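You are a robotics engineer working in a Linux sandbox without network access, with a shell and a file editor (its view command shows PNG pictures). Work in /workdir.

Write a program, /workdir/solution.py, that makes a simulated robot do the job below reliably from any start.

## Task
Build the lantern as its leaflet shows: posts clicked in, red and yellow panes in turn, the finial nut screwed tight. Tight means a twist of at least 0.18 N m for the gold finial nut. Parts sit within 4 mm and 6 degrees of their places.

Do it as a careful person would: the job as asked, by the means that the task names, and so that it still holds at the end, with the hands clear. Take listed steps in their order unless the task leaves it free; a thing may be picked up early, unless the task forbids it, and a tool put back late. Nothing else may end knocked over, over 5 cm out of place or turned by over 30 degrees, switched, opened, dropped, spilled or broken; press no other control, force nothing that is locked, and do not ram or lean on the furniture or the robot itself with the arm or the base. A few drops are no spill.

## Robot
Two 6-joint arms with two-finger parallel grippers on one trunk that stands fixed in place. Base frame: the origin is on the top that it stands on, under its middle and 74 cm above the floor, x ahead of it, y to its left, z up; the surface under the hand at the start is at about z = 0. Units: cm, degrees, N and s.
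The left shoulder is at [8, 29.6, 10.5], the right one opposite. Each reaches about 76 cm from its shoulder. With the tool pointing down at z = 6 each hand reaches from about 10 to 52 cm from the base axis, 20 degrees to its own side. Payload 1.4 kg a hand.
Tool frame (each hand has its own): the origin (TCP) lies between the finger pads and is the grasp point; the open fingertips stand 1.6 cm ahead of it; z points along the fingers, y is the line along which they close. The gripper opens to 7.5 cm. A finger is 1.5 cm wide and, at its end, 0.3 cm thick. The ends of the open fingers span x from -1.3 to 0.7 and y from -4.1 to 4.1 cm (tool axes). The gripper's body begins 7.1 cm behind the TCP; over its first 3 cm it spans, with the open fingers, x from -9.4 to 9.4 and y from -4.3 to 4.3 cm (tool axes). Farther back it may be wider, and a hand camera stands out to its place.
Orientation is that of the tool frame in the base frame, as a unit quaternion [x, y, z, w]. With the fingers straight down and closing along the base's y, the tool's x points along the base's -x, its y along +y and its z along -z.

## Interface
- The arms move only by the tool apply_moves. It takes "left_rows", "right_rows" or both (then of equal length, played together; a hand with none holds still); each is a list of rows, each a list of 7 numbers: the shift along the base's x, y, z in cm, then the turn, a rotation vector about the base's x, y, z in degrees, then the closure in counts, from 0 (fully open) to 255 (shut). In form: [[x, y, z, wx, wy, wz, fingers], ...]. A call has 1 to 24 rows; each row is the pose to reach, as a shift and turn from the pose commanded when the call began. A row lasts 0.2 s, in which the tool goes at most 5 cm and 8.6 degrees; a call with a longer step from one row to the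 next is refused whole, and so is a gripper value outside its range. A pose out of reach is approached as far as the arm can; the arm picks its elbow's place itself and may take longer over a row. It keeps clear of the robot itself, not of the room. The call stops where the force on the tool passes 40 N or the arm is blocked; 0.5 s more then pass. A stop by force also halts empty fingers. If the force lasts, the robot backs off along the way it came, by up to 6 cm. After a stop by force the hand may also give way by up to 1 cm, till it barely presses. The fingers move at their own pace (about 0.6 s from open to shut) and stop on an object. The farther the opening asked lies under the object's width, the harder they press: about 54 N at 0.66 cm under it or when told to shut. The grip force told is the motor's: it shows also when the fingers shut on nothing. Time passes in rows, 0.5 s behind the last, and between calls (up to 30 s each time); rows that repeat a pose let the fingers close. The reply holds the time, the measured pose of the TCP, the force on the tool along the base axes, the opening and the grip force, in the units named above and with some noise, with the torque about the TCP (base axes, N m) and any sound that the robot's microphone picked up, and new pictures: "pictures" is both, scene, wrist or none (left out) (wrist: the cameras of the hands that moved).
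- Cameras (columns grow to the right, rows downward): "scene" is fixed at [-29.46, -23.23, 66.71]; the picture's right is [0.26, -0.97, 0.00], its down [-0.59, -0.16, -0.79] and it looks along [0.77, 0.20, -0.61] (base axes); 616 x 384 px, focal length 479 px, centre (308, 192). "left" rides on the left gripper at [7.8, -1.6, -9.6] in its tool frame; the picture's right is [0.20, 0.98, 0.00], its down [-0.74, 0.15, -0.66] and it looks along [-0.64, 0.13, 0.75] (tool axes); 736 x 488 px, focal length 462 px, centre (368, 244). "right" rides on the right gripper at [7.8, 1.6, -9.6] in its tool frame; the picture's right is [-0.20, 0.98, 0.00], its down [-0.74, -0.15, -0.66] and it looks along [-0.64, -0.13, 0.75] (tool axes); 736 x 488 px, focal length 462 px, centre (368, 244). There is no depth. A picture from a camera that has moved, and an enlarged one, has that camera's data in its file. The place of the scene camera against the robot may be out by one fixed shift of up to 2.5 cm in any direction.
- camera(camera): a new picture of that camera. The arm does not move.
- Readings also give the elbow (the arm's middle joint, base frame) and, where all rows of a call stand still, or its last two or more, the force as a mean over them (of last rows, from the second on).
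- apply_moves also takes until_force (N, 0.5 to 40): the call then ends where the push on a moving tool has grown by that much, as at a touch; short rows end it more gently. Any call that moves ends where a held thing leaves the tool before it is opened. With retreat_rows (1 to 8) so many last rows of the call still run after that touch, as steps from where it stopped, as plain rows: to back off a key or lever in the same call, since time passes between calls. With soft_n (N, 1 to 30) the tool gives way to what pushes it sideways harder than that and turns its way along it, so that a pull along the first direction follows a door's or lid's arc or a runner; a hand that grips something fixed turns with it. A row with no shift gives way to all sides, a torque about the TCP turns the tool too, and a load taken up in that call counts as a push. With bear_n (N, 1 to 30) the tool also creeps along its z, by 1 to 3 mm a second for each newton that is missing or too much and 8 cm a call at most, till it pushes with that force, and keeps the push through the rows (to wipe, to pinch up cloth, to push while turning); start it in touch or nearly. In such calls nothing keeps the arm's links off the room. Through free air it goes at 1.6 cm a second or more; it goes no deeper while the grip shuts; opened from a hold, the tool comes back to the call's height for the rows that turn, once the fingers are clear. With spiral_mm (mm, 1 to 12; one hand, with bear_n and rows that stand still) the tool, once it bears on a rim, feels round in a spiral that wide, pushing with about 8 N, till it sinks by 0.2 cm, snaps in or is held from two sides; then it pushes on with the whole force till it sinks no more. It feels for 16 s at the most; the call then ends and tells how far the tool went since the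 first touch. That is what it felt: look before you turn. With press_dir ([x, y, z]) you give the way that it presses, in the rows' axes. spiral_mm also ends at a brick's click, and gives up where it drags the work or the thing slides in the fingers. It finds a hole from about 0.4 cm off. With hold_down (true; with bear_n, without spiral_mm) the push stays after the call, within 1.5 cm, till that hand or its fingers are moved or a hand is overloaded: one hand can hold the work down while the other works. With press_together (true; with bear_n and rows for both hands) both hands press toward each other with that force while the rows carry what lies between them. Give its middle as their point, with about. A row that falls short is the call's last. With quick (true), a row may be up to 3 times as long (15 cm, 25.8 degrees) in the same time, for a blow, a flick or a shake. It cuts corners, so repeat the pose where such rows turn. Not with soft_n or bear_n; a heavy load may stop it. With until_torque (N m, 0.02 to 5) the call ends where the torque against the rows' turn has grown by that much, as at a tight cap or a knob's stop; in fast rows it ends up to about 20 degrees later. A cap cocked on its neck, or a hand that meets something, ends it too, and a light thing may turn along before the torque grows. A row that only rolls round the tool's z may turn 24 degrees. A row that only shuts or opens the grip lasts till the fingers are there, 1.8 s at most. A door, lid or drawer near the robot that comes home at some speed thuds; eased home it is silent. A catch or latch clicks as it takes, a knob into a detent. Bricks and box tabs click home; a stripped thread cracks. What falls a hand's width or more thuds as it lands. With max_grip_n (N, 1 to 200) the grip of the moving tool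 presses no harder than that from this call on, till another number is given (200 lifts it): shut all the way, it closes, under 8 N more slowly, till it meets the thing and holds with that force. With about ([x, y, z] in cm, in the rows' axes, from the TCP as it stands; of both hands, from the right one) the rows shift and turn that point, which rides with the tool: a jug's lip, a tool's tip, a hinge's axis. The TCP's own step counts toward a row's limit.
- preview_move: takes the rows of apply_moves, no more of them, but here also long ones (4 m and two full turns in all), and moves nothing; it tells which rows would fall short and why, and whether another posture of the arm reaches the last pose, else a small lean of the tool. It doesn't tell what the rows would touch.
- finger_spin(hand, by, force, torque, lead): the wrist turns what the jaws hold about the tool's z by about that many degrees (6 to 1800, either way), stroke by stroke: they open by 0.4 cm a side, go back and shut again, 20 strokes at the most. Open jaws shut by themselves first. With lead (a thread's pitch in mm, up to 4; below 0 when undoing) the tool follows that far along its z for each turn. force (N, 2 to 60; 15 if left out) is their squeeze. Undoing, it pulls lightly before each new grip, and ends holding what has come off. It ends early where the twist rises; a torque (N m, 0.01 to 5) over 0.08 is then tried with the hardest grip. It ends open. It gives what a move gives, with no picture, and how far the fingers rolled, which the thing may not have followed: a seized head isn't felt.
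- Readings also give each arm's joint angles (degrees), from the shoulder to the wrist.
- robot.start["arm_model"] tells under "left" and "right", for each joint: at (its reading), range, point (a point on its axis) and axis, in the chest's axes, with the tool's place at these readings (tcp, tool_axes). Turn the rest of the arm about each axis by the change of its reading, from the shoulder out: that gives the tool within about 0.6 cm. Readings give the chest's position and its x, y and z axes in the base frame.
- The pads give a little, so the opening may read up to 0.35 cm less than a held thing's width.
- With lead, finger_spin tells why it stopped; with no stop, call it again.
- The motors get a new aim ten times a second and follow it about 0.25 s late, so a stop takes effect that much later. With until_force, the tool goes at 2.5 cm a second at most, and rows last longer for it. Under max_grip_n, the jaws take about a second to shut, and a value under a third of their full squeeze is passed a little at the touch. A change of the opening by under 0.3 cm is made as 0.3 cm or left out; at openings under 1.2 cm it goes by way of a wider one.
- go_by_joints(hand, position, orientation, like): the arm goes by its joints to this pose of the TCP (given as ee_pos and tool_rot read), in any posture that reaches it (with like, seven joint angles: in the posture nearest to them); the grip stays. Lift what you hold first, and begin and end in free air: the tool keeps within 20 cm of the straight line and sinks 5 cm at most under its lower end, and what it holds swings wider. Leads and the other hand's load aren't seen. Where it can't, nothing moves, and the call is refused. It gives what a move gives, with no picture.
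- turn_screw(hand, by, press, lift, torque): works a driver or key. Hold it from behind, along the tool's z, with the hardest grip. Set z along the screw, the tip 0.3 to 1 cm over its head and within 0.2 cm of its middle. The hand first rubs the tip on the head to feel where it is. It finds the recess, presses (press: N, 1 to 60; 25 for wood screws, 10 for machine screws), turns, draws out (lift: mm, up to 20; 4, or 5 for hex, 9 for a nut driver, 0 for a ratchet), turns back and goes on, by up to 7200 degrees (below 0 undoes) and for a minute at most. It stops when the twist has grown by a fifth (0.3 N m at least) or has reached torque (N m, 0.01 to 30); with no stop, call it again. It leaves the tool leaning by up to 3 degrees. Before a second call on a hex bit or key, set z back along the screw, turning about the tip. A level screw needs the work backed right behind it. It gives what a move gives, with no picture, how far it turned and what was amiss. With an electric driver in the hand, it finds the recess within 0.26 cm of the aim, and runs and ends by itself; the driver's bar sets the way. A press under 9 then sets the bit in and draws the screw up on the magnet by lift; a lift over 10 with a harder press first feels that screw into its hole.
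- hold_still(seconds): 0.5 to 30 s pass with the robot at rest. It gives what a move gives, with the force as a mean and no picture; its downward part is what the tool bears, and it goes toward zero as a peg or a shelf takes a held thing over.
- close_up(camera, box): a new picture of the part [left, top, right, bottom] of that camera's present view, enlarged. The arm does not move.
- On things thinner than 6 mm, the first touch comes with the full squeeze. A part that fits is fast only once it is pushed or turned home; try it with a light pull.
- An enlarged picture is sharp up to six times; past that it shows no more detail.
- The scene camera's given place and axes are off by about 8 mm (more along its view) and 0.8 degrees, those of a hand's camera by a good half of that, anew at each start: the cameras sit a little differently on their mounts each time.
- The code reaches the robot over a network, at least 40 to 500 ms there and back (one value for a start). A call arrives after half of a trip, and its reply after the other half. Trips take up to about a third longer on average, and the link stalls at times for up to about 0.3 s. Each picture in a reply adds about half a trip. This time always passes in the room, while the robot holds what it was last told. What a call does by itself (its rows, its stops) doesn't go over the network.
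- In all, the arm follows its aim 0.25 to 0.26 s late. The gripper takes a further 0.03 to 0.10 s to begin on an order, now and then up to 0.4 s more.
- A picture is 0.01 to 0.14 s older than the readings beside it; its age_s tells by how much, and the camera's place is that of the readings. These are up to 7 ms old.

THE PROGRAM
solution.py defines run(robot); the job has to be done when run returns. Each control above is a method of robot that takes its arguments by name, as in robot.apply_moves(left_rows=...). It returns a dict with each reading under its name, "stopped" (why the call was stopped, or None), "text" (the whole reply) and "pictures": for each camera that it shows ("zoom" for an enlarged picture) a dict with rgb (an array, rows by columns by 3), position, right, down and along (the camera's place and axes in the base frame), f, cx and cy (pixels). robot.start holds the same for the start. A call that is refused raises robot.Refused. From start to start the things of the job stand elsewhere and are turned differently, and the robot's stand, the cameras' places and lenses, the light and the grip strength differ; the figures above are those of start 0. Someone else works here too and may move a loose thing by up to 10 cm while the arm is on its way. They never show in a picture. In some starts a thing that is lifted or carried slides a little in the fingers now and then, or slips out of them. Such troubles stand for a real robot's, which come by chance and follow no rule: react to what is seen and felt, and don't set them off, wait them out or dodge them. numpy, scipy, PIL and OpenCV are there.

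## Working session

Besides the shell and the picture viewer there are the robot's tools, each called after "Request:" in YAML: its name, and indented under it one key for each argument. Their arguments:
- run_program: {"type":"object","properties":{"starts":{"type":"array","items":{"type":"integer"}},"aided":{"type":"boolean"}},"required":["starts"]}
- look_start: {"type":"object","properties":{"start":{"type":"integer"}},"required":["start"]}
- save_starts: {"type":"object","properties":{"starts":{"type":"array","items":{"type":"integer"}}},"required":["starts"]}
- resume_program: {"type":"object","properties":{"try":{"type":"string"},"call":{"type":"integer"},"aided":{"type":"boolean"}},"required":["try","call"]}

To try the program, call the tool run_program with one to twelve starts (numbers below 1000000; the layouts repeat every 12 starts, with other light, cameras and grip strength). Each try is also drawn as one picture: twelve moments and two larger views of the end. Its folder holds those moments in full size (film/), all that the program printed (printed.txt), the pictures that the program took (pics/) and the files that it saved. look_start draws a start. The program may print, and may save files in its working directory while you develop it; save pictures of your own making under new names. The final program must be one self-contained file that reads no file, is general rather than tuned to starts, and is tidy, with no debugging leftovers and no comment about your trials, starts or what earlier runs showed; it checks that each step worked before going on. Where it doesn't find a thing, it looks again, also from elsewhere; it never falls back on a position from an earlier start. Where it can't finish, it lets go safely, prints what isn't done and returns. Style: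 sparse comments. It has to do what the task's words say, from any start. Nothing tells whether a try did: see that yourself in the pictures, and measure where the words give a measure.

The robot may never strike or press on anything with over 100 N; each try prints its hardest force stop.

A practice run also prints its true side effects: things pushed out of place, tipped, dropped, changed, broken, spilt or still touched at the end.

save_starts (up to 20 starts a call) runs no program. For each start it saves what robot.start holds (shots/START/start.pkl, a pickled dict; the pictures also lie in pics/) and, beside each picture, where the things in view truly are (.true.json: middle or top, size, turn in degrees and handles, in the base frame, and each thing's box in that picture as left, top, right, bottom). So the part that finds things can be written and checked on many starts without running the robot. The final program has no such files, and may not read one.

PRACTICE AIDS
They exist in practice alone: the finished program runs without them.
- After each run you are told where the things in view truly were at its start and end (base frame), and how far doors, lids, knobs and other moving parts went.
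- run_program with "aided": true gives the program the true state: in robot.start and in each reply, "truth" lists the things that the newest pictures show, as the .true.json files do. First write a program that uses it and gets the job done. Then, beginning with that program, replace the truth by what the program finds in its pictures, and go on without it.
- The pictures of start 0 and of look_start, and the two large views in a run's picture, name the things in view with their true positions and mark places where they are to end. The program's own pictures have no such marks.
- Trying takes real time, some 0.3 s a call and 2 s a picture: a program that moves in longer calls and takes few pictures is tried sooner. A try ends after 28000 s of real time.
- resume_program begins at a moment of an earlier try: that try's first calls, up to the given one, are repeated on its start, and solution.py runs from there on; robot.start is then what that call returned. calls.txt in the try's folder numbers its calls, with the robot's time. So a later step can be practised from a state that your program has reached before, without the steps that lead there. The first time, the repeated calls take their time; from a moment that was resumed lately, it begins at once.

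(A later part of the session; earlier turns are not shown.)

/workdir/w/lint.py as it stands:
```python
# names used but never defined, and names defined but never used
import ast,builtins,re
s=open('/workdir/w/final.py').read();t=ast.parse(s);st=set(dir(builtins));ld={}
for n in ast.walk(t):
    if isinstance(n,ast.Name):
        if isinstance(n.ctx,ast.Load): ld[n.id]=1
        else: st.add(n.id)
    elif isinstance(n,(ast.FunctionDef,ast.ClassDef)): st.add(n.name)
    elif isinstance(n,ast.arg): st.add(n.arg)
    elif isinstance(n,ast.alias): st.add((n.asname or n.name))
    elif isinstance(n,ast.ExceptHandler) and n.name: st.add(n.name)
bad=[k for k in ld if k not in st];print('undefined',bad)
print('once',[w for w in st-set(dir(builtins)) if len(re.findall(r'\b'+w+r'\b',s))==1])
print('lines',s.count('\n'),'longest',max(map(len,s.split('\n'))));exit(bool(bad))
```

View /tmp/m.png

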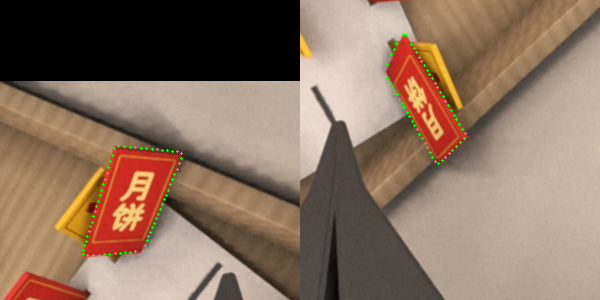

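```bash
cd /workdir && cat w/x.sh && cat w/build.sh && wc -l src/*.py && cat w/x13.py && cat w/x6.py
```

```text
#!/bin/bash
# build an experiment: src + aids + given files
cd /workdir; cat src/*.py w/aid.py "$@" > solution.py; python3 -m py_compile solution.py
#!/bin/bash
# the final file: the sources without their debugging lines
cd /workdir; cat src/*.py | grep -v '#D$' > w/final.py; python3 -m py_compile w/final.py && python3 w/lint.py && cp w/final.py solution.py
   142 src/a_kin.py
    80 src/b_shapes.py
   304 src/c_vision.py
   434 src/d_arm.py
   167 src/e_find.py
   214 src/e_plan.py
   261 src/f_survey.py
   515 src/g_job.py
    11 src/h_run.py
  2128 total
# drops: let go of some parts part-way along the first carry
_rng=np.random.default_rng(int(time.time()*1000)%100000)
COUNT=Counter();WHEN={'post':(2,6),'red':(2,),'yellow':(2,)};ARMED=[None]
_take=Job.take
def take(self,part,plan):
    _take(self,part,plan);COUNT[part.kind]+=1
    ARMED[0]=_rng.random() if COUNT[part.kind] in WHEN.get(part.kind,()) and plan.hold.use!='fallen' else None
Job.take=take
_play=Arm.play
def play(self,poses,**o):
    if ARMED[0] is not None and self.held and traceback.extract_stack()[-2].name=='travel':
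        u,ARMED[0]=ARMED[0],None;poses=list(poses);_play(self,poses[:max(1,int(u*len(poses)+1))])
        part,self.held=self.held,None;print('DROP',part.kind,part.place.round(1));self.room.lose(part);SEEN.clear();self.jaws(self.span+1.5);self.robot.hold_still(seconds=1.5)
        raise Trouble('test drop')
    return _play(self,poses,**o)
Arm.play=play
_seats=lantern_seats
def lantern_seats(base,arms): return _seats(base,arms)[:13]
class Done(BaseException): pass
_run=run
import builtins
def print(*a,**k):
    if 'offline' not in vars(TAP[0]):
        with open('log.txt','a') as f: builtins.print(*a,file=f)
    if str(a[0]).startswith(('Setback','Giving','Not done','The lantern','cpu','  PRESS','A post')): builtins.print(*[str(x)[:160] for x in a[:4]],'[%d]'%TAP[0].n)
_pe=traceback.print_exc
traceback.print_exc=lambda **k:print('Setback-TB',traceback.format_exc()[-1500:])
def run(robot):
    robot=Tap(robot)
    try:
        if 'STATE' in globals():
            job=loads(zlib.decompress(base64.b64decode(STATE)),robot);robot.n=STATE_N
            fresh=globals().get('upgrade');fresh and fresh(job)
            job.build()
        else: _run(robot)
    except Done: pass
    except Exception: traceback.print_exc()
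    print('cpu',round(time.process_time()),'MB',__import__('resource').getrusage(0).ru_maxrss//1024,'calls',robot.n,'pics',robot.pics,'t',robot.last['time'])
def peek(job,tag): pass
def nut_hook(*a): pass
```

```bash
cd /workdir && cat src/a_kin.py src/b_shapes.py src/d_arm.py | cut -c1-220 | head -c 29500
```

```text
from collections import Counter, namedtuple

import numpy as np
import cv2
from scipy.ndimage import map_coordinates
from scipy.optimize import least_squares
from scipy.sparse.csgraph import dijkstra
from scipy.spatial import ConvexHull
from scipy.spatial.distance import cdist
from scipy.spatial.transform import Rotation

HANDS = ("left", "right")
UP = np.array([0., 0., 1.])
DOWN = np.diag([-1., 1., -1.])
rad, deg, norm = np.radians, np.degrees, np.linalg.norm


class Trouble(Exception):
    """A step did not work."""


# ---------------------------------------------------------------- geometry

def turn(axis, a):
    a = np.asarray(a, float)
    R = np.zeros(a.shape + (3, 3))
    i, j = (axis + 1) % 3, (axis + 2) % 3
    R[..., axis, axis] = 1
    R[..., i, i] = R[..., j, j] = np.cos(a)
    R[..., j, i] = np.sin(a)
    R[..., i, j] = -np.sin(a)
    return R


def ry(d):
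    return turn(1, rad(d))


def rz(d):
    return turn(2, rad(d))


def pose(p=(0, 0, 0), R=np.eye(3)):
    p = np.asarray(p, float)
    T = np.zeros(np.broadcast_shapes(p.shape[:-1], R.shape[:-2]) + (4, 4))
    T[..., :3, :3], T[..., :3, 3], T[..., 3, 3] = R, p, 1
    return T


def inv(T):
    Rt = np.swapaxes(T[..., :3, :3], -1, -2)
    return pose(-(Rt @ T[..., :3, 3:])[..., 0], Rt)


def apply(T, P):
    return np.asarray(P, float) @ np.swapaxes(T[..., :3, :3], -1, -2) + (T[..., None, :3, 3] if T.ndim > 2 else T[:3, 3])


def expm(w):
    return Rotation.from_rotvec(w).as_matrix()


def logm(R):
    return Rotation.from_matrix(R).as_rotvec()


def unit(v):
    v = np.asarray(v, float)
    return v / np.maximum(norm(v, axis=-1, keepdims=True), 1e-9)


def shifted(T, d):
    return pose(T[..., :3, 3] + np.asarray(d, float), T[..., :3, :3])


def orbit(T, centre, degrees):
    """The pose turned about an upright axis."""
    return pose(centre, rz(degrees)) @ shifted(T, -centre)


def angle(a, b):
    return deg(np.arctan2(norm(np.cross(a, b)), np.dot(a, b)))


def heading(v):
    return deg(np.arctan2(v[..., 1], v[..., 0]))


def apart(A, B):
    return norm(A[:3, 3] - B[:3, 3]), deg(norm(logm(A[:3, :3].T @ B[:3, :3])))


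def line(A, B, n):
    s = np.arange(1, n + 1)[:, None] / n
    return pose(A[:3, 3] + s * (B[:3, 3] - A[:3, 3]), expm(s * logm(B[:3, :3] @ A[:3, :3].T)) @ A[:3, :3])


def pointing(head, lean):
    """Tool axes with level jaws, the fingers leaning from straight down toward the heading."""
    return rz(head) @ ry(-np.asarray(lean, float)) @ DOWN


# -------------------------------------------------------------- kinematics

SHOULDER, UPPER, FORE, BEND, WRIST = 2.0, 26.41, 25.22, rad(13.74), 7.41
WRIST_IN_TOOL = np.array([-4.406, 0, -16.62])
LEVEL = np.array([[0., 0, 1], [0, 1, 0], [-1, 0, 0]])
LOW = rad([-145, -88, 2, -88, -88, -118])
HIGH = rad([145, 118, 175, 88, 88, 118])


def forward(root, q):
    """Tool pose, and the places of shoulder, elbow, pitch joint and wrist."""
    q = np.moveaxis(q, -1, 0)
    fore = q[1] + q[2] - np.pi / 2
    pitch = fore + q[3]
    one = np.ones_like(pitch)
    r = np.cumsum([SHOULDER * one, UPPER * np.sin(q[1]), FORE * np.cos(fore - BEND), WRIST * np.cos(pitch)], 0)
    z = np.cumsum([0 * one, UPPER * np.cos(q[1]), -FORE * np.sin(fore - BEND), -WRIST * np.sin(pitch)], 0)
    joints = np.stack([r * np.cos(q[0]), r * np.sin(q[0]), z], -1) + root
    R = turn(2, q[0]) @ turn(1, pitch) @ turn(2, q[4]) @ turn(0, q[5]) @ LEVEL
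    return pose(joints[3] - R @ WRIST_IN_TOOL, R), joints


def inverse(root, T, zero=0):
    """Joint angles, and the room left to the nearest limit in degrees (below 0: out of reach)."""
    R = T[..., :3, :3]
    W = T[..., :3, 3] + R @ WRIST_IN_TOOL - root
    yaw = np.arctan2(W[..., 1], W[..., 0])
    M = turn(2, -yaw) @ R @ LEVEL.T
    pitch = np.arctan2(-M[..., 2, 0], M[..., 0, 0])
    pitch = np.where(pitch < -np.pi / 2, pitch + 2 * np.pi, pitch)
    reach = np.hypot(W[..., 0], W[..., 1])
    r, z = reach - SHOULDER - WRIST * np.cos(pitch), W[..., 2] + WRIST * np.sin(pitch)
    d = np.hypot(r, z)
    knee = np.arccos(np.clip((d * d - UPPER ** 2 - FORE ** 2) / (2 * UPPER * FORE), -1, 1))
    lift = np.arctan2(r, z) - np.arctan2(FORE * np.sin(knee), UPPER + FORE * np.cos(knee))
    elbow = knee + BEND
    q = np.stack([yaw, lift, elbow, pitch - lift - elbow + np.pi / 2, np.arcsin(np.clip(M[..., 1, 0], -1, 1)),
                  np.arctan2(-M[..., 1, 2], M[..., 1, 1])], -1) - zero
    room = deg(np.minimum(q - LOW, HIGH - q).min(-1))
    return q, np.minimum(room, np.minimum(5 * (UPPER + FORE - 0.3 - d), 3 * (reach - 6)))


# ------------------------------------------------------------------ shapes

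# Brightness, redness and yellowness of each material against the table's (see tone).
TONES = {
    "table": (0, 0, 0), "wood": (-0.4, 0.28, -0.11), "post": (-0.66, 0.37, -0.05), "hole": (-1.05, 0.42, -0.11), "white": (0.17, -0.12, -0.15),
    "red": (-0.33, 0.9, -0.1), "yellow": (-0.24, 0.14, 0.67), "gold": (-0.27, 0.16, 0.6), "cream": (0.2, -0.09, -0.05),
    "tan": (0.03, -0.04, -0.005), "grey": (0.03, -0.075, -0.09), "hand": (-0.57, -0.08, -0.13), "unknown": (0, 0, 0)}
MATERIAL = {name: i for i, name in enumerate(TONES)}
TONE = np.array(list(TONES.values()))
DECK, CIRCLE, APOTHEM, ROOF_SEAT, NUT_SEAT, ROD_TOP = 2.6, 7.23, 6.26, 9.9, 13.5, 14.3


class Piece:
    """A convex piece of a thing. Marks lie on a surface; quiet pieces only hide others."""

    def __init__(self, points, material, mark=False, quiet=False):
        self.points = P = np.asarray(points, float)
        self.material, self.mark, self.quiet = MATERIAL[material], mark, quiet or material == "unknown"
        hull = ConvexHull(P)
        self.planes = np.unique(np.round(hull.equations, 4), axis=0)
        face = np.repeat(np.arange(len(hull.simplices)), 3)
        other = hull.neighbors.ravel()
        n1, n2 = hull.equations[face, :3], hull.equations[other, :3]
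        keep = (face < other) & ((n1 * n2).sum(1) < 0.99995)
        self.ends = hull.simplices[:, [[1, 2], [0, 2], [0, 1]]].reshape(-1, 2)[keep]
        self.n1, self.n2 = n1[keep], n2[keep]
        self.centre = (P.min(0) + P.max(0)) / 2
        self.radius = norm(P - self.centre, axis=1).max()


def lathe(profile, n=24, at=(0, 0)):
    a = np.arange(n) * 2 * np.pi / n
    return np.array([(at[0] + r * np.cos(t), at[1] + r * np.sin(t), z) for z, r in profile for t in a])


def block(x, y, z0, z1, at=(0, 0)):
    return np.array([(at[0] + i * x / 2, at[1] + j * y / 2, z) for i in (-1, 1) for j in (-1, 1) for z in (z0, z1)])


def rounded(x, y, r, z0, z1):
    corner = lathe([(z0, r), (z1, r)], 8)
    return np.concatenate([corner + (i * (x / 2 - r), j * (y / 2 - r), 0) for i in (-1, 1) for j in (-1, 1)])


SHAPE = {
    "base": [Piece(lathe([(0.1, 9.4), (0.76, 9.4), (0.82, 9.34)], 6), "wood"),
             Piece(lathe([(0.3, 8.95), (DECK - 0.06, 8.95), (DECK, 8.89)], 6), "wood"),
             Piece(lathe([(DECK, 0.38), (ROD_TOP - 0.15, 0.38), (ROD_TOP, 0.26)], 16), "gold")]
    + [Piece(lathe([(DECK - 0.02, 0.56), (DECK - 0.01, 0.56)], 16, (CIRCLE, 0)) @ rz(a).T, "hole", mark=True)
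       for a in range(0, 360, 60)]
    + [Piece(block(0.51, 5.28, DECK - 0.02, DECK - 0.01, (APOTHEM, 0)) @ rz(a).T, "hole", mark=True)
       for a in range(30, 360, 60)],
    "roof": [Piece(lathe([(0, 9.41), (1.1, 9.41)], 6), "wood"),
             Piece(lathe([(1.1, 9.41), (1.4, 3)], 6), "red"),
             Piece(lathe([(1.3, 5.5), (2.7, 1.9)], 6), "red", quiet=True),
             Piece(lathe([(2.1, 1.9), (3.58, 1.9)]), "red", quiet=True),
             Piece(lathe([(3.58, 1.9), (3.6, 1.9)]), "gold"),
             Piece(lathe([(3.6, 0.5), (3.61, 0.5)], 16), "hole", mark=True)],
    "post": [Piece(lathe(profile, 16), "post") for profile in (
        [(0, 0.3), (0.15, 0.44), (1.2, 0.44)], [(1.2, 0.675), (2.4, 0.675), (2.6, 0.565)],
        [(2.6, 0.565), (2.8, 0.675), (3.05, 0.675), (3.3, 0.605)], [(3.3, 0.605), (6.9, 0.605)],
        [(6.9, 0.605), (7.15, 0.675), (7.4, 0.675), (7.6, 0.565)], [(7.6, 0.565), (7.8, 0.675), (8.9, 0.675), (9, 0.575)])],
    "red": [Piece(block(5.06, 0.39, 0, 9.1), "red")],
    "yellow": [Piece(block(5.06, 0.39, 0, 9.1), "yellow")],
    "ring": [Piece(lathe([(0, 2.1), (1.4, 2.1)]), "grey"), Piece(lathe([(1.4, 2), (4.38, 2)]), "tan"),
             Piece(lathe([(4.38, 2), (4.4, 2)]), "cream"), Piece(lathe([(4.4, 0.5), (4.41, 0.5)], 16), "gold", mark=True)],
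    "nut": [Piece(lathe([(0, 1.37), (1.44, 1.37)]), "gold"),
            Piece(lathe([(1.44, 0.58), (1.86, 0.97), (2.42, 1.19), (3, 1.07), (3.7, 0.32)]), "gold")],
    "post rack": [Piece(rounded(12, 19, 0.4, 0.17, 2), "white")],
    "pane rack": [Piece(rounded(16, 19, 0.4, 0.17, 2), "white")],
    "finger": [Piece([(0.75, -0.08, 1.39), (0.75, 0.17, 1.39), (-0.51, -0.09, 1.38), (-0.51, 0.25, 1.38),
                      (0.79, 0.05, -1.31), (0.79, 0.63, -1.31), (-1.7, 0.4, -1.31)], "hand"),
               Piece([(-0.51, -0.09, 1.38), (0.79, 0.05, -1.31), (0.79, 0.63, -1.31), (-4.39, 0.12, -2.87), (-4.8, 1, -2.87),
                      (0.79, 2.2, -5.09), (0.23, 2.52, -6.77), (0.2, 0.4, -6.77), (-6.2, 0.5, -6.77), (-6.2, 1.8, -6.77)], "hand")],
    "palm": [Piece(points, "unknown") for points in (
        block(10.4, 9, -9.4, -6.7, (-4.3, 0)), block(11, 13, -7.4, -6.4, (-4.4, 0)), block(4, 4, -6.7, -4.9, (-7.8, 0)),
        lathe([(-24, 3.6), (-9, 3.2)], 8, (-4.4, 0)), block(7, 1.2, -12.6, -11.3, (2, 0)))],
    "lens": [Piece(block(3.6, 3.6, -3.4, 0), "unknown")]}


# ------------------------------------------------------------ keeping clear

# Upright bodies of each thing: half sizes in x and y, bottom, top, corner radius.
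BULK = {
    "base": [(9.2, 9.2, 0, DECK, 9.2), (0.4, 0.4, 0, 14.3, 0.4)],
    "roof": [(9.2, 9.2, 0, 1.5, 9.2), (5.5, 5.5, 0, 2.1, 5.5), (3, 3, 0, 2.9, 3), (1.8, 1.8, 0, 3.7, 1.8)],
    "post": [(0.68, 0.68, 0, 9, 0.68)], "red": [(2.55, 0.2, 0, 9.1, 0)], "yellow": [(2.55, 0.2, 0, 9.1, 0)],
    "ring": [(2.07, 2.07, 0, 4.4, 2.07)], "nut": [(1.4, 1.4, 0, 3.7, 1.4)],
    "post rack": [(6, 9.5, 0, 2, 0)], "pane rack": [(8, 9.5, 0, 2, 0)],
    "trunk": [(5.3, 5.3, 0, 11, 5.3), (3, 3, 0, 150, 3)], "shoulder": [(5, 5, 0, 15, 5), (5.5, 10, 0, 1, 0)]}
PANE_BALLS = [(x, 0, z, 0.35) for x in np.linspace(-2.25, 2.25, 6) for z in np.linspace(0.35, 8.7, 8)]
CARGO = {kind: np.array(balls, float) for kind, balls in {
    "post": [(0, 0, z, 0.7) for z in np.linspace(0.7, 8.3, 9)], "red": PANE_BALLS, "yellow": PANE_BALLS,
    "ring": [(*p, 1) for p in lathe([(1, 1.2), (3.4, 1.2)], 6)], "nut": [(0, 0, 1, 1.5), (0, 0, 2.5, 1.2)],
    "roof": [(*p, 0.8) for p in np.r_[lathe([(0.7, 8.4)], 30), lathe([(0.7, 5.5), (0.7, 2.5)], 12)]]}.items()}
FINGER_BALLS = np.array([
    (x, t / 2, z, max(t / 2, 0.25)) for z, back, front, t, n in [
        (1.35, -0.6, 0.3, 0.35, 3), (0.8, -1.1, 0.45, 0.45, 3), (0.2, -1.7, 0.45, 0.55, 4), (-0.5, -2.4, 0.35, 0.7, 4),
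        (-1.3, -3.1, 0.2, 0.9, 4), (-2.2, -4, 0, 1.2, 4), (-3.2, -5, -0.2, 1.5, 4), (-4.3, -6.3, -0.4, 1.9, 4),
        (-5.6, -8.8, -0.6, 2.2, 5)] for x in np.linspace(back, front, n)])
HAND_BALLS = np.array([(x, y, -7.9, 1.7) for x in (-8, -5.6, -3.2, -0.8) for y in (-5, -2.6, 0, 2.6, 5)]
                      + [(-4.4, 0, z, 3.5) for z in (-11, -14, -17, -20)] + [(x, 0, -12, 1.5) for x in (1, 3.5, 6)])
EASY = rad([(-88, -50, 40, 5, -64, -111), (88, 50, 150, 82, 64, 111)])
LEVER = np.array([45, 42, 35, 22, 18, 12])


def gap_to(thing, P):
    """Distance of points from a thing's bodies."""
    X = np.abs(apply(inv(thing.world()), P.reshape(-1, 3)) + (0, 0, 100)) - (0, 0, 100)
    best = np.full(len(X), 99.)
    for hx, hy, z0, z1, r in BULK[thing.kind]:
        a, b = X[:, 0] - hx + r, X[:, 1] - hy + r
        side = np.hypot(np.maximum(a, 0), np.maximum(b, 0)) + np.minimum(np.maximum(a, b), 0) - r
        end = np.maximum(z0 - X[:, 2], X[:, 2] - z1)
        best = np.minimum(best, np.hypot(np.maximum(side, 0), np.maximum(end, 0)) + np.minimum(np.maximum(side, end), 0))
    return best.reshape(P.shape[:-1])


def extent(things):
    """Corners of boxes round the things."""
    return np.concatenate([apply(t.world(), block(2 * hx, 2 * hy, z0, z1)) for t in things for hx, hy, z0, z1, _ in BULK[t.kind]])


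def fence_round(points):
    return ConvexHull(np.asarray(points)[:, :2]).equations


class Room:
    """What is known to stand about, and the fences within which nothing else does."""

    def __init__(self, robot):
        self.arms = [Arm(robot, name, self) for name in HANDS]
        self.left, self.right = self.arms
        self.things, self.lost, self.seats = [], [], []
        self.fixed = [Node("trunk", np.eye(4))] + [Node("shoulder", pose(arm.root * (1, 1, 0))) for arm in self.arms]
        self.home = []
        for arm in self.arms:
            P, r = arm.balls(arm.q[None])
            self.home.append(np.concatenate([P[0] + r[:, None] * d for d in lathe([(0, 1)], 8)]))
        self.home = np.concatenate(self.home)
        self.kit, self.floor, self.whim = np.zeros((0, 3)), 14.3, 0
        self.widen([])

    def widen(self, things):
        """Takes the ground under these things into the fences."""
        for thing in things:
            hx, hy, _, _, r = BULK[thing.kind][0]
            rim = lathe([(0, r + 2.5)], 12) if r else rounded(2 * hx + 5, 2 * hy + 5, 2.5, 0, 1)
            self.kit = np.r_[self.kit, apply(thing.world(), rim)]
        low = self.home[self.home[:, 2] < 20]
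        self.low_fence = fence_round(np.r_[self.kit, low[low[:, 0] > 25], block(20, 52, 0, 1, (2, 0))])
        self.sides = (self.kit[:, 1] + 2).min(initial=-43.3), (self.kit[:, 1] - 2).max(initial=45)
        self.high_fence = fence_round(np.r_[self.kit, self.home, block(30, 78, 0, 1), block(1, 50, 0, 1, (58, 0))])

    def of(self, *kinds):
        return [t for t in self.things if t.kind in kinds]

    def family(self, thing):
        return [t for t in self.things if thing in t.chain()]

    def lose(self, part):
        """Notes that a part is not where it was thought to be."""
        part.attach(None)
        self.things.remove(part)
        self.lost.append(part)
        self.unseat(part)

    def unseat(self, part):
        for seat in self.seats:
            if seat.part is part:
                seat.part = None

    def other(self, arm):
        return self.right if arm is self.left else self.left

    def in_sight(self):
        return self.things + [n for arm in self.arms for n in (arm.hand, arm.camera, *arm.fingers)]


# -------------------------------------------------------------------- arms

class Arm:
    """One arm. Its readings differ from the truth: `hand` is the best estimate of the true tool pose."""

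    def __init__(self, robot, name, room):
        self.robot, self.name, self.room = robot, name, room
        self.root = np.add(robot.start["arm_model"][name]["point"][0], robot.start["chest position"])
        self.root[2] = robot.start["chest position"][2]
        self.hand = Node("palm", np.eye(4))
        self.fingers = [Node("finger", np.eye(4), self.hand) for _ in range(2)]
        self.zero, self.tool, self.shift, self.skew = np.zeros(6), np.eye(4), np.zeros(3), np.eye(3)
        self.held, self.span, self.closure = None, 0, 0
        self.lens = np.array([robot.start["pictures"][name][k] for k in ("cx", "cy", "f")])
        self.read(robot.start)
        self.command, self.ahead = self.reading.copy(), deg(self.q[0])
        self.mount = inv(self.reading) @ camera_pose(robot.start["pictures"][name])
        self.camera = Node("lens", self.mount, self.hand)
        self.random, self.clicked = np.random.default_rng(1), False

    def read(self, reply):
        get = lambda key: np.array(reply[f"{self.name}_{key}"], float)
        self.reading = pose(get("ee_pos"), Rotation.from_quat(get("tool_rot")).as_matrix())
        self.width, self.force, self.torque = float(get("width")), get("contact_force"), get("ft_torque")
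        self.put(inverse(self.root, self.reading)[0])
        for finger, s in zip(self.fingers, (1, -1)):
            finger.T = pose((0, s * self.width / 2, 0), np.diag([1., s, 1]))

    def put(self, q):
        self.q, self.hand.T = q, self.true(q)[0]

    def true(self, q):
        T, joints = forward(self.root, q + self.zero)
        T = T @ self.tool
        return pose(T[..., :3, 3] + self.shift, self.skew @ T[..., :3, :3]), joints

    def trust(self):
        """Keeps what a fit found about the hand's pose."""
        T = self.true(self.q)[0]
        self.shift = self.shift + self.hand.place - T[:3, 3]
        self.skew = expm(logm(self.hand.T[:3, :3] @ T[:3, :3].T @ self.skew))

    def solve(self, T):
        return inverse(self.root, pose(T[..., :3, 3] - self.shift, self.skew.T @ T[..., :3, :3]) @ inv(self.tool), self.zero)

    def to_read(self, T):
        """What the readings will show when the tool is truly at T."""
        return forward(self.root, self.solve(T)[0])[0]

    def balls(self, q, width=None, cargo=True):
        """Balls that fill the arm and what it carries; the arm's own big ones come first."""
        T, joints = self.true(q)
        width = self.width if width is None else width
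        F = FINGER_BALLS + (0, width / 2, 0, 0)
        local = [[(*self.mount[:3, 3] - 1.2 * self.mount[:3, 2], 2.6)], HAND_BALLS, F, F * (1, -1, 1, 1)]
        if cargo and self.held:
            local.append(np.c_[apply(self.held.T, CARGO[self.held.kind][:, :3]), CARGO[self.held.kind][:, 3]])
        local = np.concatenate(local)
        shoulder, elbow, pitch, wrist = joints
        limbs = [a + s * (b - a) for a, b, ss in ((shoulder, elbow, (0.5, 0.75, 1)), (elbow, pitch, (0.2, 0.4, 0.6, 0.8, 1)),
                                                  (pitch, wrist, (0.5, 1))) for s in ss]
        limbs.append(wrist + 6.5 * unit(np.cross(wrist - pitch, np.cross(UP, shoulder - self.root))))
        P = np.concatenate([np.stack(limbs, -2), apply(T, local[:, :3])], -2)
        return P, np.r_[np.full(len(limbs), 4.), local[:, 3]]

    def clearance(self, q, width=None, cargo=True, skip=(), beside=None):
        """For each posture the room around the arm in cm, less a share that grows away from the fingertips.

        beside: postures of the other arm to reckon with, if not its present one.
        """
        if len(q) > 500:
            return np.concatenate([self.clearance(half, width, cargo, skip, beside) for half in np.array_split(q, 2)])
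        P, r = self.balls(q, width, cargo)
        room, big = self.room, r > 1.45
        grown = r + 0.8 * big
        gap = P[..., 2] - room.floor + 0.5 * (r < 0.27)
        for thing in room.things + room.fixed:
            if thing not in skip and self.hand not in thing.chain():
                E = extent([thing])
                near = (np.abs(P - (E.max(0) + E.min(0)) / 2) < np.ptp(E, axis=0) / 2 + grown[:, None] + 4).all(-1)
                gap[near] = np.minimum(gap[near], gap_to(thing, P[near]))
        low, high = (-(P[..., :2] @ f[:, :2].T + f[:, 2]).max(-1) for f in (room.low_fence, room.high_fence))
        fence = np.minimum(high, np.maximum(low + np.maximum(P[..., 2] - 8, 0) / 3, P[..., 2] - 21)) + 2
        fence[:, :3] = 99
        elbow_in = np.minimum(P[:, 2, 1] - room.sides[0], room.sides[1] - P[:, 2, 1]) - 4.2 - 3.5 * np.abs(np.cos(q[:, 0]))
        wrist_out = ((P[:, 9] - self.root) * turn(2, q[:, 0])[:, :, 0]).sum(1)
        upper, lens = unit(P[:, 2] - P[:, 0]), P[:, 11] - P[:, 2]
        lens_out = norm(lens - upper * np.clip((lens * upper).sum(1), -UPPER, 0)[:, None], axis=1) - 6.3
        gap = np.minimum(gap, fence) - grown
        gap = np.min([np.where(big | (gap > 0), gap, 10 * gap).min(-1), 4 * elbow_in, wrist_out - 6, 3 * lens_out], 0)
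        other = room.other(self)
        for posture in [other.q] if beside is None else beside:
            Q, s = other.balls(posture[None])
            mine, theirs = (np.flatnonzero((k > 1.75) | (np.arange(len(k)) % 4 == 0)) for k in (r, s))
            between = cdist(P[:, mine].reshape(-1, 3), Q[0, theirs]) - s[theirs]
            gap = np.minimum(gap, (between.min(1).reshape(len(q), -1) - r[mine]).min(1) - 2.5)
        return gap

    def connect(self, ends):
        """Postures from one end to the other, clear of everything and high where they can be; or None."""
        tight = np.minimum(self.clearance(ends) - 0.25, 1.5)

        def free(a, b):
            q = a + np.linspace(0, 1, int(norm((b - a) * LEVER) / 1.3) + 2)[:, None] * (b - a)
            need = np.minimum(1.5, (tight + 0.12 * norm((q[:, None] - ends) * LEVER, axis=2)).min(1))
            return all((self.clearance(q[k::3]) > need[k::3]).all() for k in range(min(3, len(q))))

        if norm((ends[1] - ends[0]) * LEVER) < 12 and free(*ends):
            return ends
        for scatter in (0.25, 0.5):
            s = np.clip(self.random.uniform(-0.3, 1.3, (400, 1)), 0, 1).repeat(6, 1)
            s[::3, 0] = self.random.permutation(s[::3, 0])
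            q = ends[0] + s * (ends[1] - ends[0]) + self.random.normal(0, scatter, (400, 6)) * self.random.uniform(0.1, 1, (400, 1))
            q = np.clip(q, LOW + 0.08, HIGH - 0.08)[(np.abs(q[:, 4]) < 1.3) & (q[:, 2] > 0.6)]
            q = np.r_[ends, q[self.clearance(q) > 2]]
            low = np.clip(16.5 - self.lowest(q), 0, 12) / 3
            cost = (norm((q[:, None] - q) * LEVER, axis=2) + 3) * (1 + np.maximum(low[:, None], low))
            checked = set()
            for _ in range(40):
                before = dijkstra(cost, indices=1, return_predecessors=True)[1]
                if before[0] < 0:
                    break
                path = [0]
                while path[-1] != 1:
                    path.append(before[path[-1]])
                for a, b in zip(path, path[1:]):
                    if (a, b) not in checked and not free(q[a], q[b]):
                        cost[a, b] = cost[b, a] = 0
                        break
                    checked.add((a, b))
                else:
                    return q[path]

    def way_out(self, q):
        """Short steps from a posture to one that is high up and has room around it."""
        way, gap = [q], self.clearance(q[None])[0]
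        while len(way) < 25 and (gap < 2.5 or self.lowest(way[-1][None])[0] < 16):
            q = way[-1] + 2 * unit(self.random.normal(size=(80, 6))) / LEVER
            room = deg(np.minimum(q - LOW, HIGH - q).min(1))
            gaps = np.minimum(self.clearance(q), self.clearance((q + way[-1]) / 2) + 0.2)
            score = np.where((gaps > min(gap - 0.05, 1.5)) & (room > 2), 2 * np.minimum(gaps, 3) + self.lowest(q), -np.inf)
            if not np.isfinite(score.max()):
                break
            way.append(q[np.argmax(score)])
            gap = gaps[np.argmax(score)]
        return np.array(way)

    def route(self, goal):
        path = self.connect(np.array([self.q, goal]))
        if path is None:
            out, back = self.way_out(self.q), self.way_out(goal)
            path = self.connect(np.array([out[-1], back[-1]]))
            if path is None:
                raise Trouble(f"no clear way for the {self.name} arm")
            path = np.r_[out[:-1], path, back[-2::-1]]
        return path

    def play(self, poses, **options):
        """Runs the commanded poses as rows; tells whether all of them ran."""
        poses = list(poses)
        while poses:
            cm, degrees = apart(self.command, poses[0])
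            poses[:1] = line(self.command, poses[0], int(max(cm / 4.5, degrees / 8)) + 1)
            part, poses = poses[:24], poses[24:]
            rows = [[*(T[:3, 3] - self.command[:3, 3]).tolist(), *deg(logm(T[:3, :3] @ self.command[:3, :3].T)).tolist(),
                     self.closure] for T in part]
            self.reply = self.robot.apply_moves(**{self.name + "_rows": rows}, **options)
            for arm in self.room.arms:
                arm.read(self.reply)
            self.clicked |= any(word in self.reply["text"] for word in ("snap", "click"))
            cut = bool(self.reply["stopped"]) or "out of reach" in self.reply["text"]
            cm, degrees = apart(self.reading, part[-1])
            lost = cut or cm > 2.5 or degrees > 8 or "now the measured" in self.reply["text"]
            self.command = self.reading.copy() if lost else part[-1].copy()
            on_cut(self) if cut else 0  #D
            if self.held and self.closure == 255:
                self.check_hold()
            if cut:
                return False
        return True

    def check_hold(self):
        """If the part has slipped out, opens the fingers at once: they may have shut on something else."""
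        if "left the tool" in self.reply["text"]:
            self.read(self.robot.hold_still(seconds=1))
        if self.width < self.span / 2:
            part, self.held = self.held, None
            self.room.lose(part)
            self.jaws(self.span + 1.5)
            raise Trouble(f"the {part.kind} slipped out of the fingers")

    def travel(self, T, midway=None, path=None):
        """Through free air to the true pose T. midway is called before the hand comes down among the things."""
        if apart(self.hand.T, T)[0] > 12:
            self.shift, self.skew = np.zeros(3), np.eye(3)
        goal, room = self.solve(T)
        if room < 0:
            raise Trouble(f"out of the {self.name} arm's reach")
        path, q = self.route(goal) if path is None else path, []
        path[0], path[-1], self.command = self.q, goal, self.reading.copy()
        for a, b in zip(path, path[1:]):
            fine = forward(self.root, a + np.linspace(0, 1, 41)[:, None] * (b - a))[0]
            steps = np.array([apart(A, B) for A, B in zip(fine, fine[1:])]).max(0) * 40
            n = int(max(steps / (3.6, 7.5))) + 1
            q += list(a + np.arange(1, n + 1)[:, None] / n * (b - a))
        k = max(np.flatnonzero(self.lowest(np.array(q)) > 11.5), default=-1) + 1
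        poses = forward(self.root, np.array(q))[0]
        for leg, then in ((poses[:k], midway), (poses[k:], None)) if midway and 0 < k < len(q) else ((poses, None),):
            if not self.play(leg):
                raise Trouble(f"the {self.name} arm was stopped on its way")
            if then:
                then()

    def travel_to_one(self, poses, midway=None):
        """To the first of these poses that there is a way to; tells whether there was one."""
        for _ in range(3):
            if not len(poses):
                break
            try:
                path = self.route(self.solve(poses[0])[0])
            except Trouble:
                poses = poses[norm(poses[:, :3, 3] - poses[0, :3, 3], axis=1) > 8]
            else:
                self.travel(poses[0], midway, path)
                return True
        return False

    def parking(self):
        return pose(self.root * (1, 1, 0) + rz(self.ahead) @ (21, 0, 33), pointing(self.ahead, 45))

    def rise(self):
        """Straight up from the start pose, and into parking."""
        self.slide(pose(self.hand.place * (1, 1, 0) + (0, 0, 18.5), pointing(0, 16)))
        self.park()

    def park(self):
        if apart(self.hand.T, self.parking())[0] > 3:
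            self.travel(self.parking())
        if not self.held and self.closure < 255:
            self.jaws(0)

    def slide(self, T, step=1.5, **options):
        """Straight to the true pose T."""
        goal = self.to_read(T)
        cm, degrees = apart(self.command, goal)
        return self.play(line(self.command, goal, int(max(cm / step, degrees / 6)) + 1), **options)

    def nudge(self, d, step=1.5, **options):
        """Shifts the commanded pose."""
        return self.play(line(self.command, shifted(self.command, d), int(norm(d) / step) + 1), **options)

    def swing(self, T, centre, degrees, **options):
        """Round an upright axis, to the true pose T turned by so many degrees."""
        angles = np.linspace(self.turned(T), degrees, int(abs(degrees - self.turned(T)) / 7) + 2)[1:]
        return self.play(self.to_read(orbit(T, centre, angles)), **options)

    def turned(self, T):
        return deg(logm(self.hand.T[:3, :3] @ T[:3, :3].T)[2])

    def lag(self):
        """How much higher the tool stands than it is told to."""
        return self.reading[2, 3] - self.command[2, 3]

    def settle(self, T, within=0.08, tries=3):
        """To the true pose T, making up for the joints' give."""
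        for _ in range(tries):
            goal = self.to_read(T)
            miss, twist = goal[:3, 3] - self.reading[:3, 3], logm(goal[:3, :3] @ self.reading[:3, :3].T)
            if norm(miss) < within and deg(norm(twist)) < 1:
                break
            aim = pose(self.command[:3, 3] + miss, expm(twist) @ self.command[:3, :3])
            self.play(line(self.command, aim, int(max(norm(miss), deg(norm(twist)) / 4)) + 1))

    def steady(self, T):
        """Like settle, but finer, and for the lower end of the held part."""
        goal, tip = self.to_read(T), self.held.T[:3, 3]
        for _ in range(7):
            miss, twist = apply(goal, tip) - apply(self.reading, tip), logm(goal[:3, :3] @ self.reading[:3, :3].T)
            askew = deg(norm(twist)) > 1
            if norm(miss * (1, 1, 0.5)) < 0.06 and not askew:
                break
            R = expm(twist * askew) @ self.command[:3, :3]
            aim = pose(apply(self.command, tip) + 0.7 * miss - R @ tip, R)
            self.play(line(self.command, aim, int(max(norm(miss), deg(norm(twist)) / 4)) + 1))

    def jaws(self, width, **options):
```

```bash
cd /workdir && cat src/a_kin.py src/b_shapes.py src/d_arm.py | cut -c1-220 | tail -c +29501
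```

```text
        self.closure = int(round(255 * np.clip(1 - width / 7.5, 0, 1)))
        self.play([self.command], **options)

    def look(self, around=None):
        """A picture from the hand's camera, enlarged round some points if they are given."""
        if around is not None:
            C = apply(inv(self.camera.world()), around)
            uv = self.lens[:2] + self.lens[2] * C[:, :2] / np.maximum(C[:, 2:], 1)
            size = 2 * self.lens[:2]
            half = size / 2 * np.clip(((np.ptp(uv, axis=0) + 30) / size).max(), 0.2, 1)
            middle = np.clip((uv.min(0) + uv.max(0)) / 2, half, size - half)
            if half[0] < 0.4 * size[0]:
                box = np.r_[np.ceil(middle - half), np.floor(middle + half)].astype(int).tolist()
                return View(self.robot.close_up(camera=self.name, box=box)["pictures"]["zoom"], self.camera)
        return View(self.robot.camera(camera=self.name)["pictures"][self.name], self.camera)

    def sees(self, T, points, wide=False):
        """For each pose of the hand, which points are in its picture and not behind its shut or wide open fingers."""
        C = apply(inv(T @ self.camera.T), points)
        u, v = np.moveaxis(self.lens[:2] + self.lens[2] * C[..., :2] / np.maximum(C[..., 2:], 1), -1, 0)
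        edge = np.where(np.abs(u - 368) < 85, 410, 140) if wide else np.minimum(150 + np.abs(u - 380), 420)
        return (C[..., 2] > 3) & (u > 30) & (u < 700) & (v > 30) & (v < edge)

    def lowest(self, q):
        P, r = self.balls(q)
        return (P[..., 2] - r).min(1)

    def lookouts(self, point):
        """Some postures from which the point is in the picture."""
        q = self.random.uniform(*EASY, (30000, 6))
        T = self.true(q)[0]
        seen = (self.sees(T, [point]) | self.sees(T, [point], True))[:, 0]
        return q[seen & (T[:, 2, 3] > 5) & (T[:, 0, 3] > 0) & (norm(T[:, :3, 3] - point, axis=1) < 48)][:2000]

    def viewpoints(self, point, distances=(24, 34), pixel=(368, 120), sway=(90, 20), n=3000):
        """Reachable, clear poses from which the point shows near this pixel."""
        rnd = self.random
        R = (pointing(heading(point - self.root) + rnd.uniform(-100, 100, n), rnd.uniform(-30, 60, n))
             @ turn(0, rnd.normal(0, 0.25, n)))
        uv = (np.array(pixel) + rnd.uniform(-1, 1, (n, 2)) * sway - self.lens[:2]) / self.lens[2]
        sight = apply(self.camera.T, unit(np.c_[uv, np.ones(n)]) * rnd.uniform(*distances, (n, 1)))
        T = pose(point - np.einsum("nij,nj->ni", R, sight), R)
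        q, room = self.solve(T)
        ok = (room > 6) & (np.abs(q[:, 4]) < 1.2)
        T, q = T[ok], q[ok]
        ok = self.clearance(q) > 2 if len(q) else []
        return T[ok], q[ok]
```

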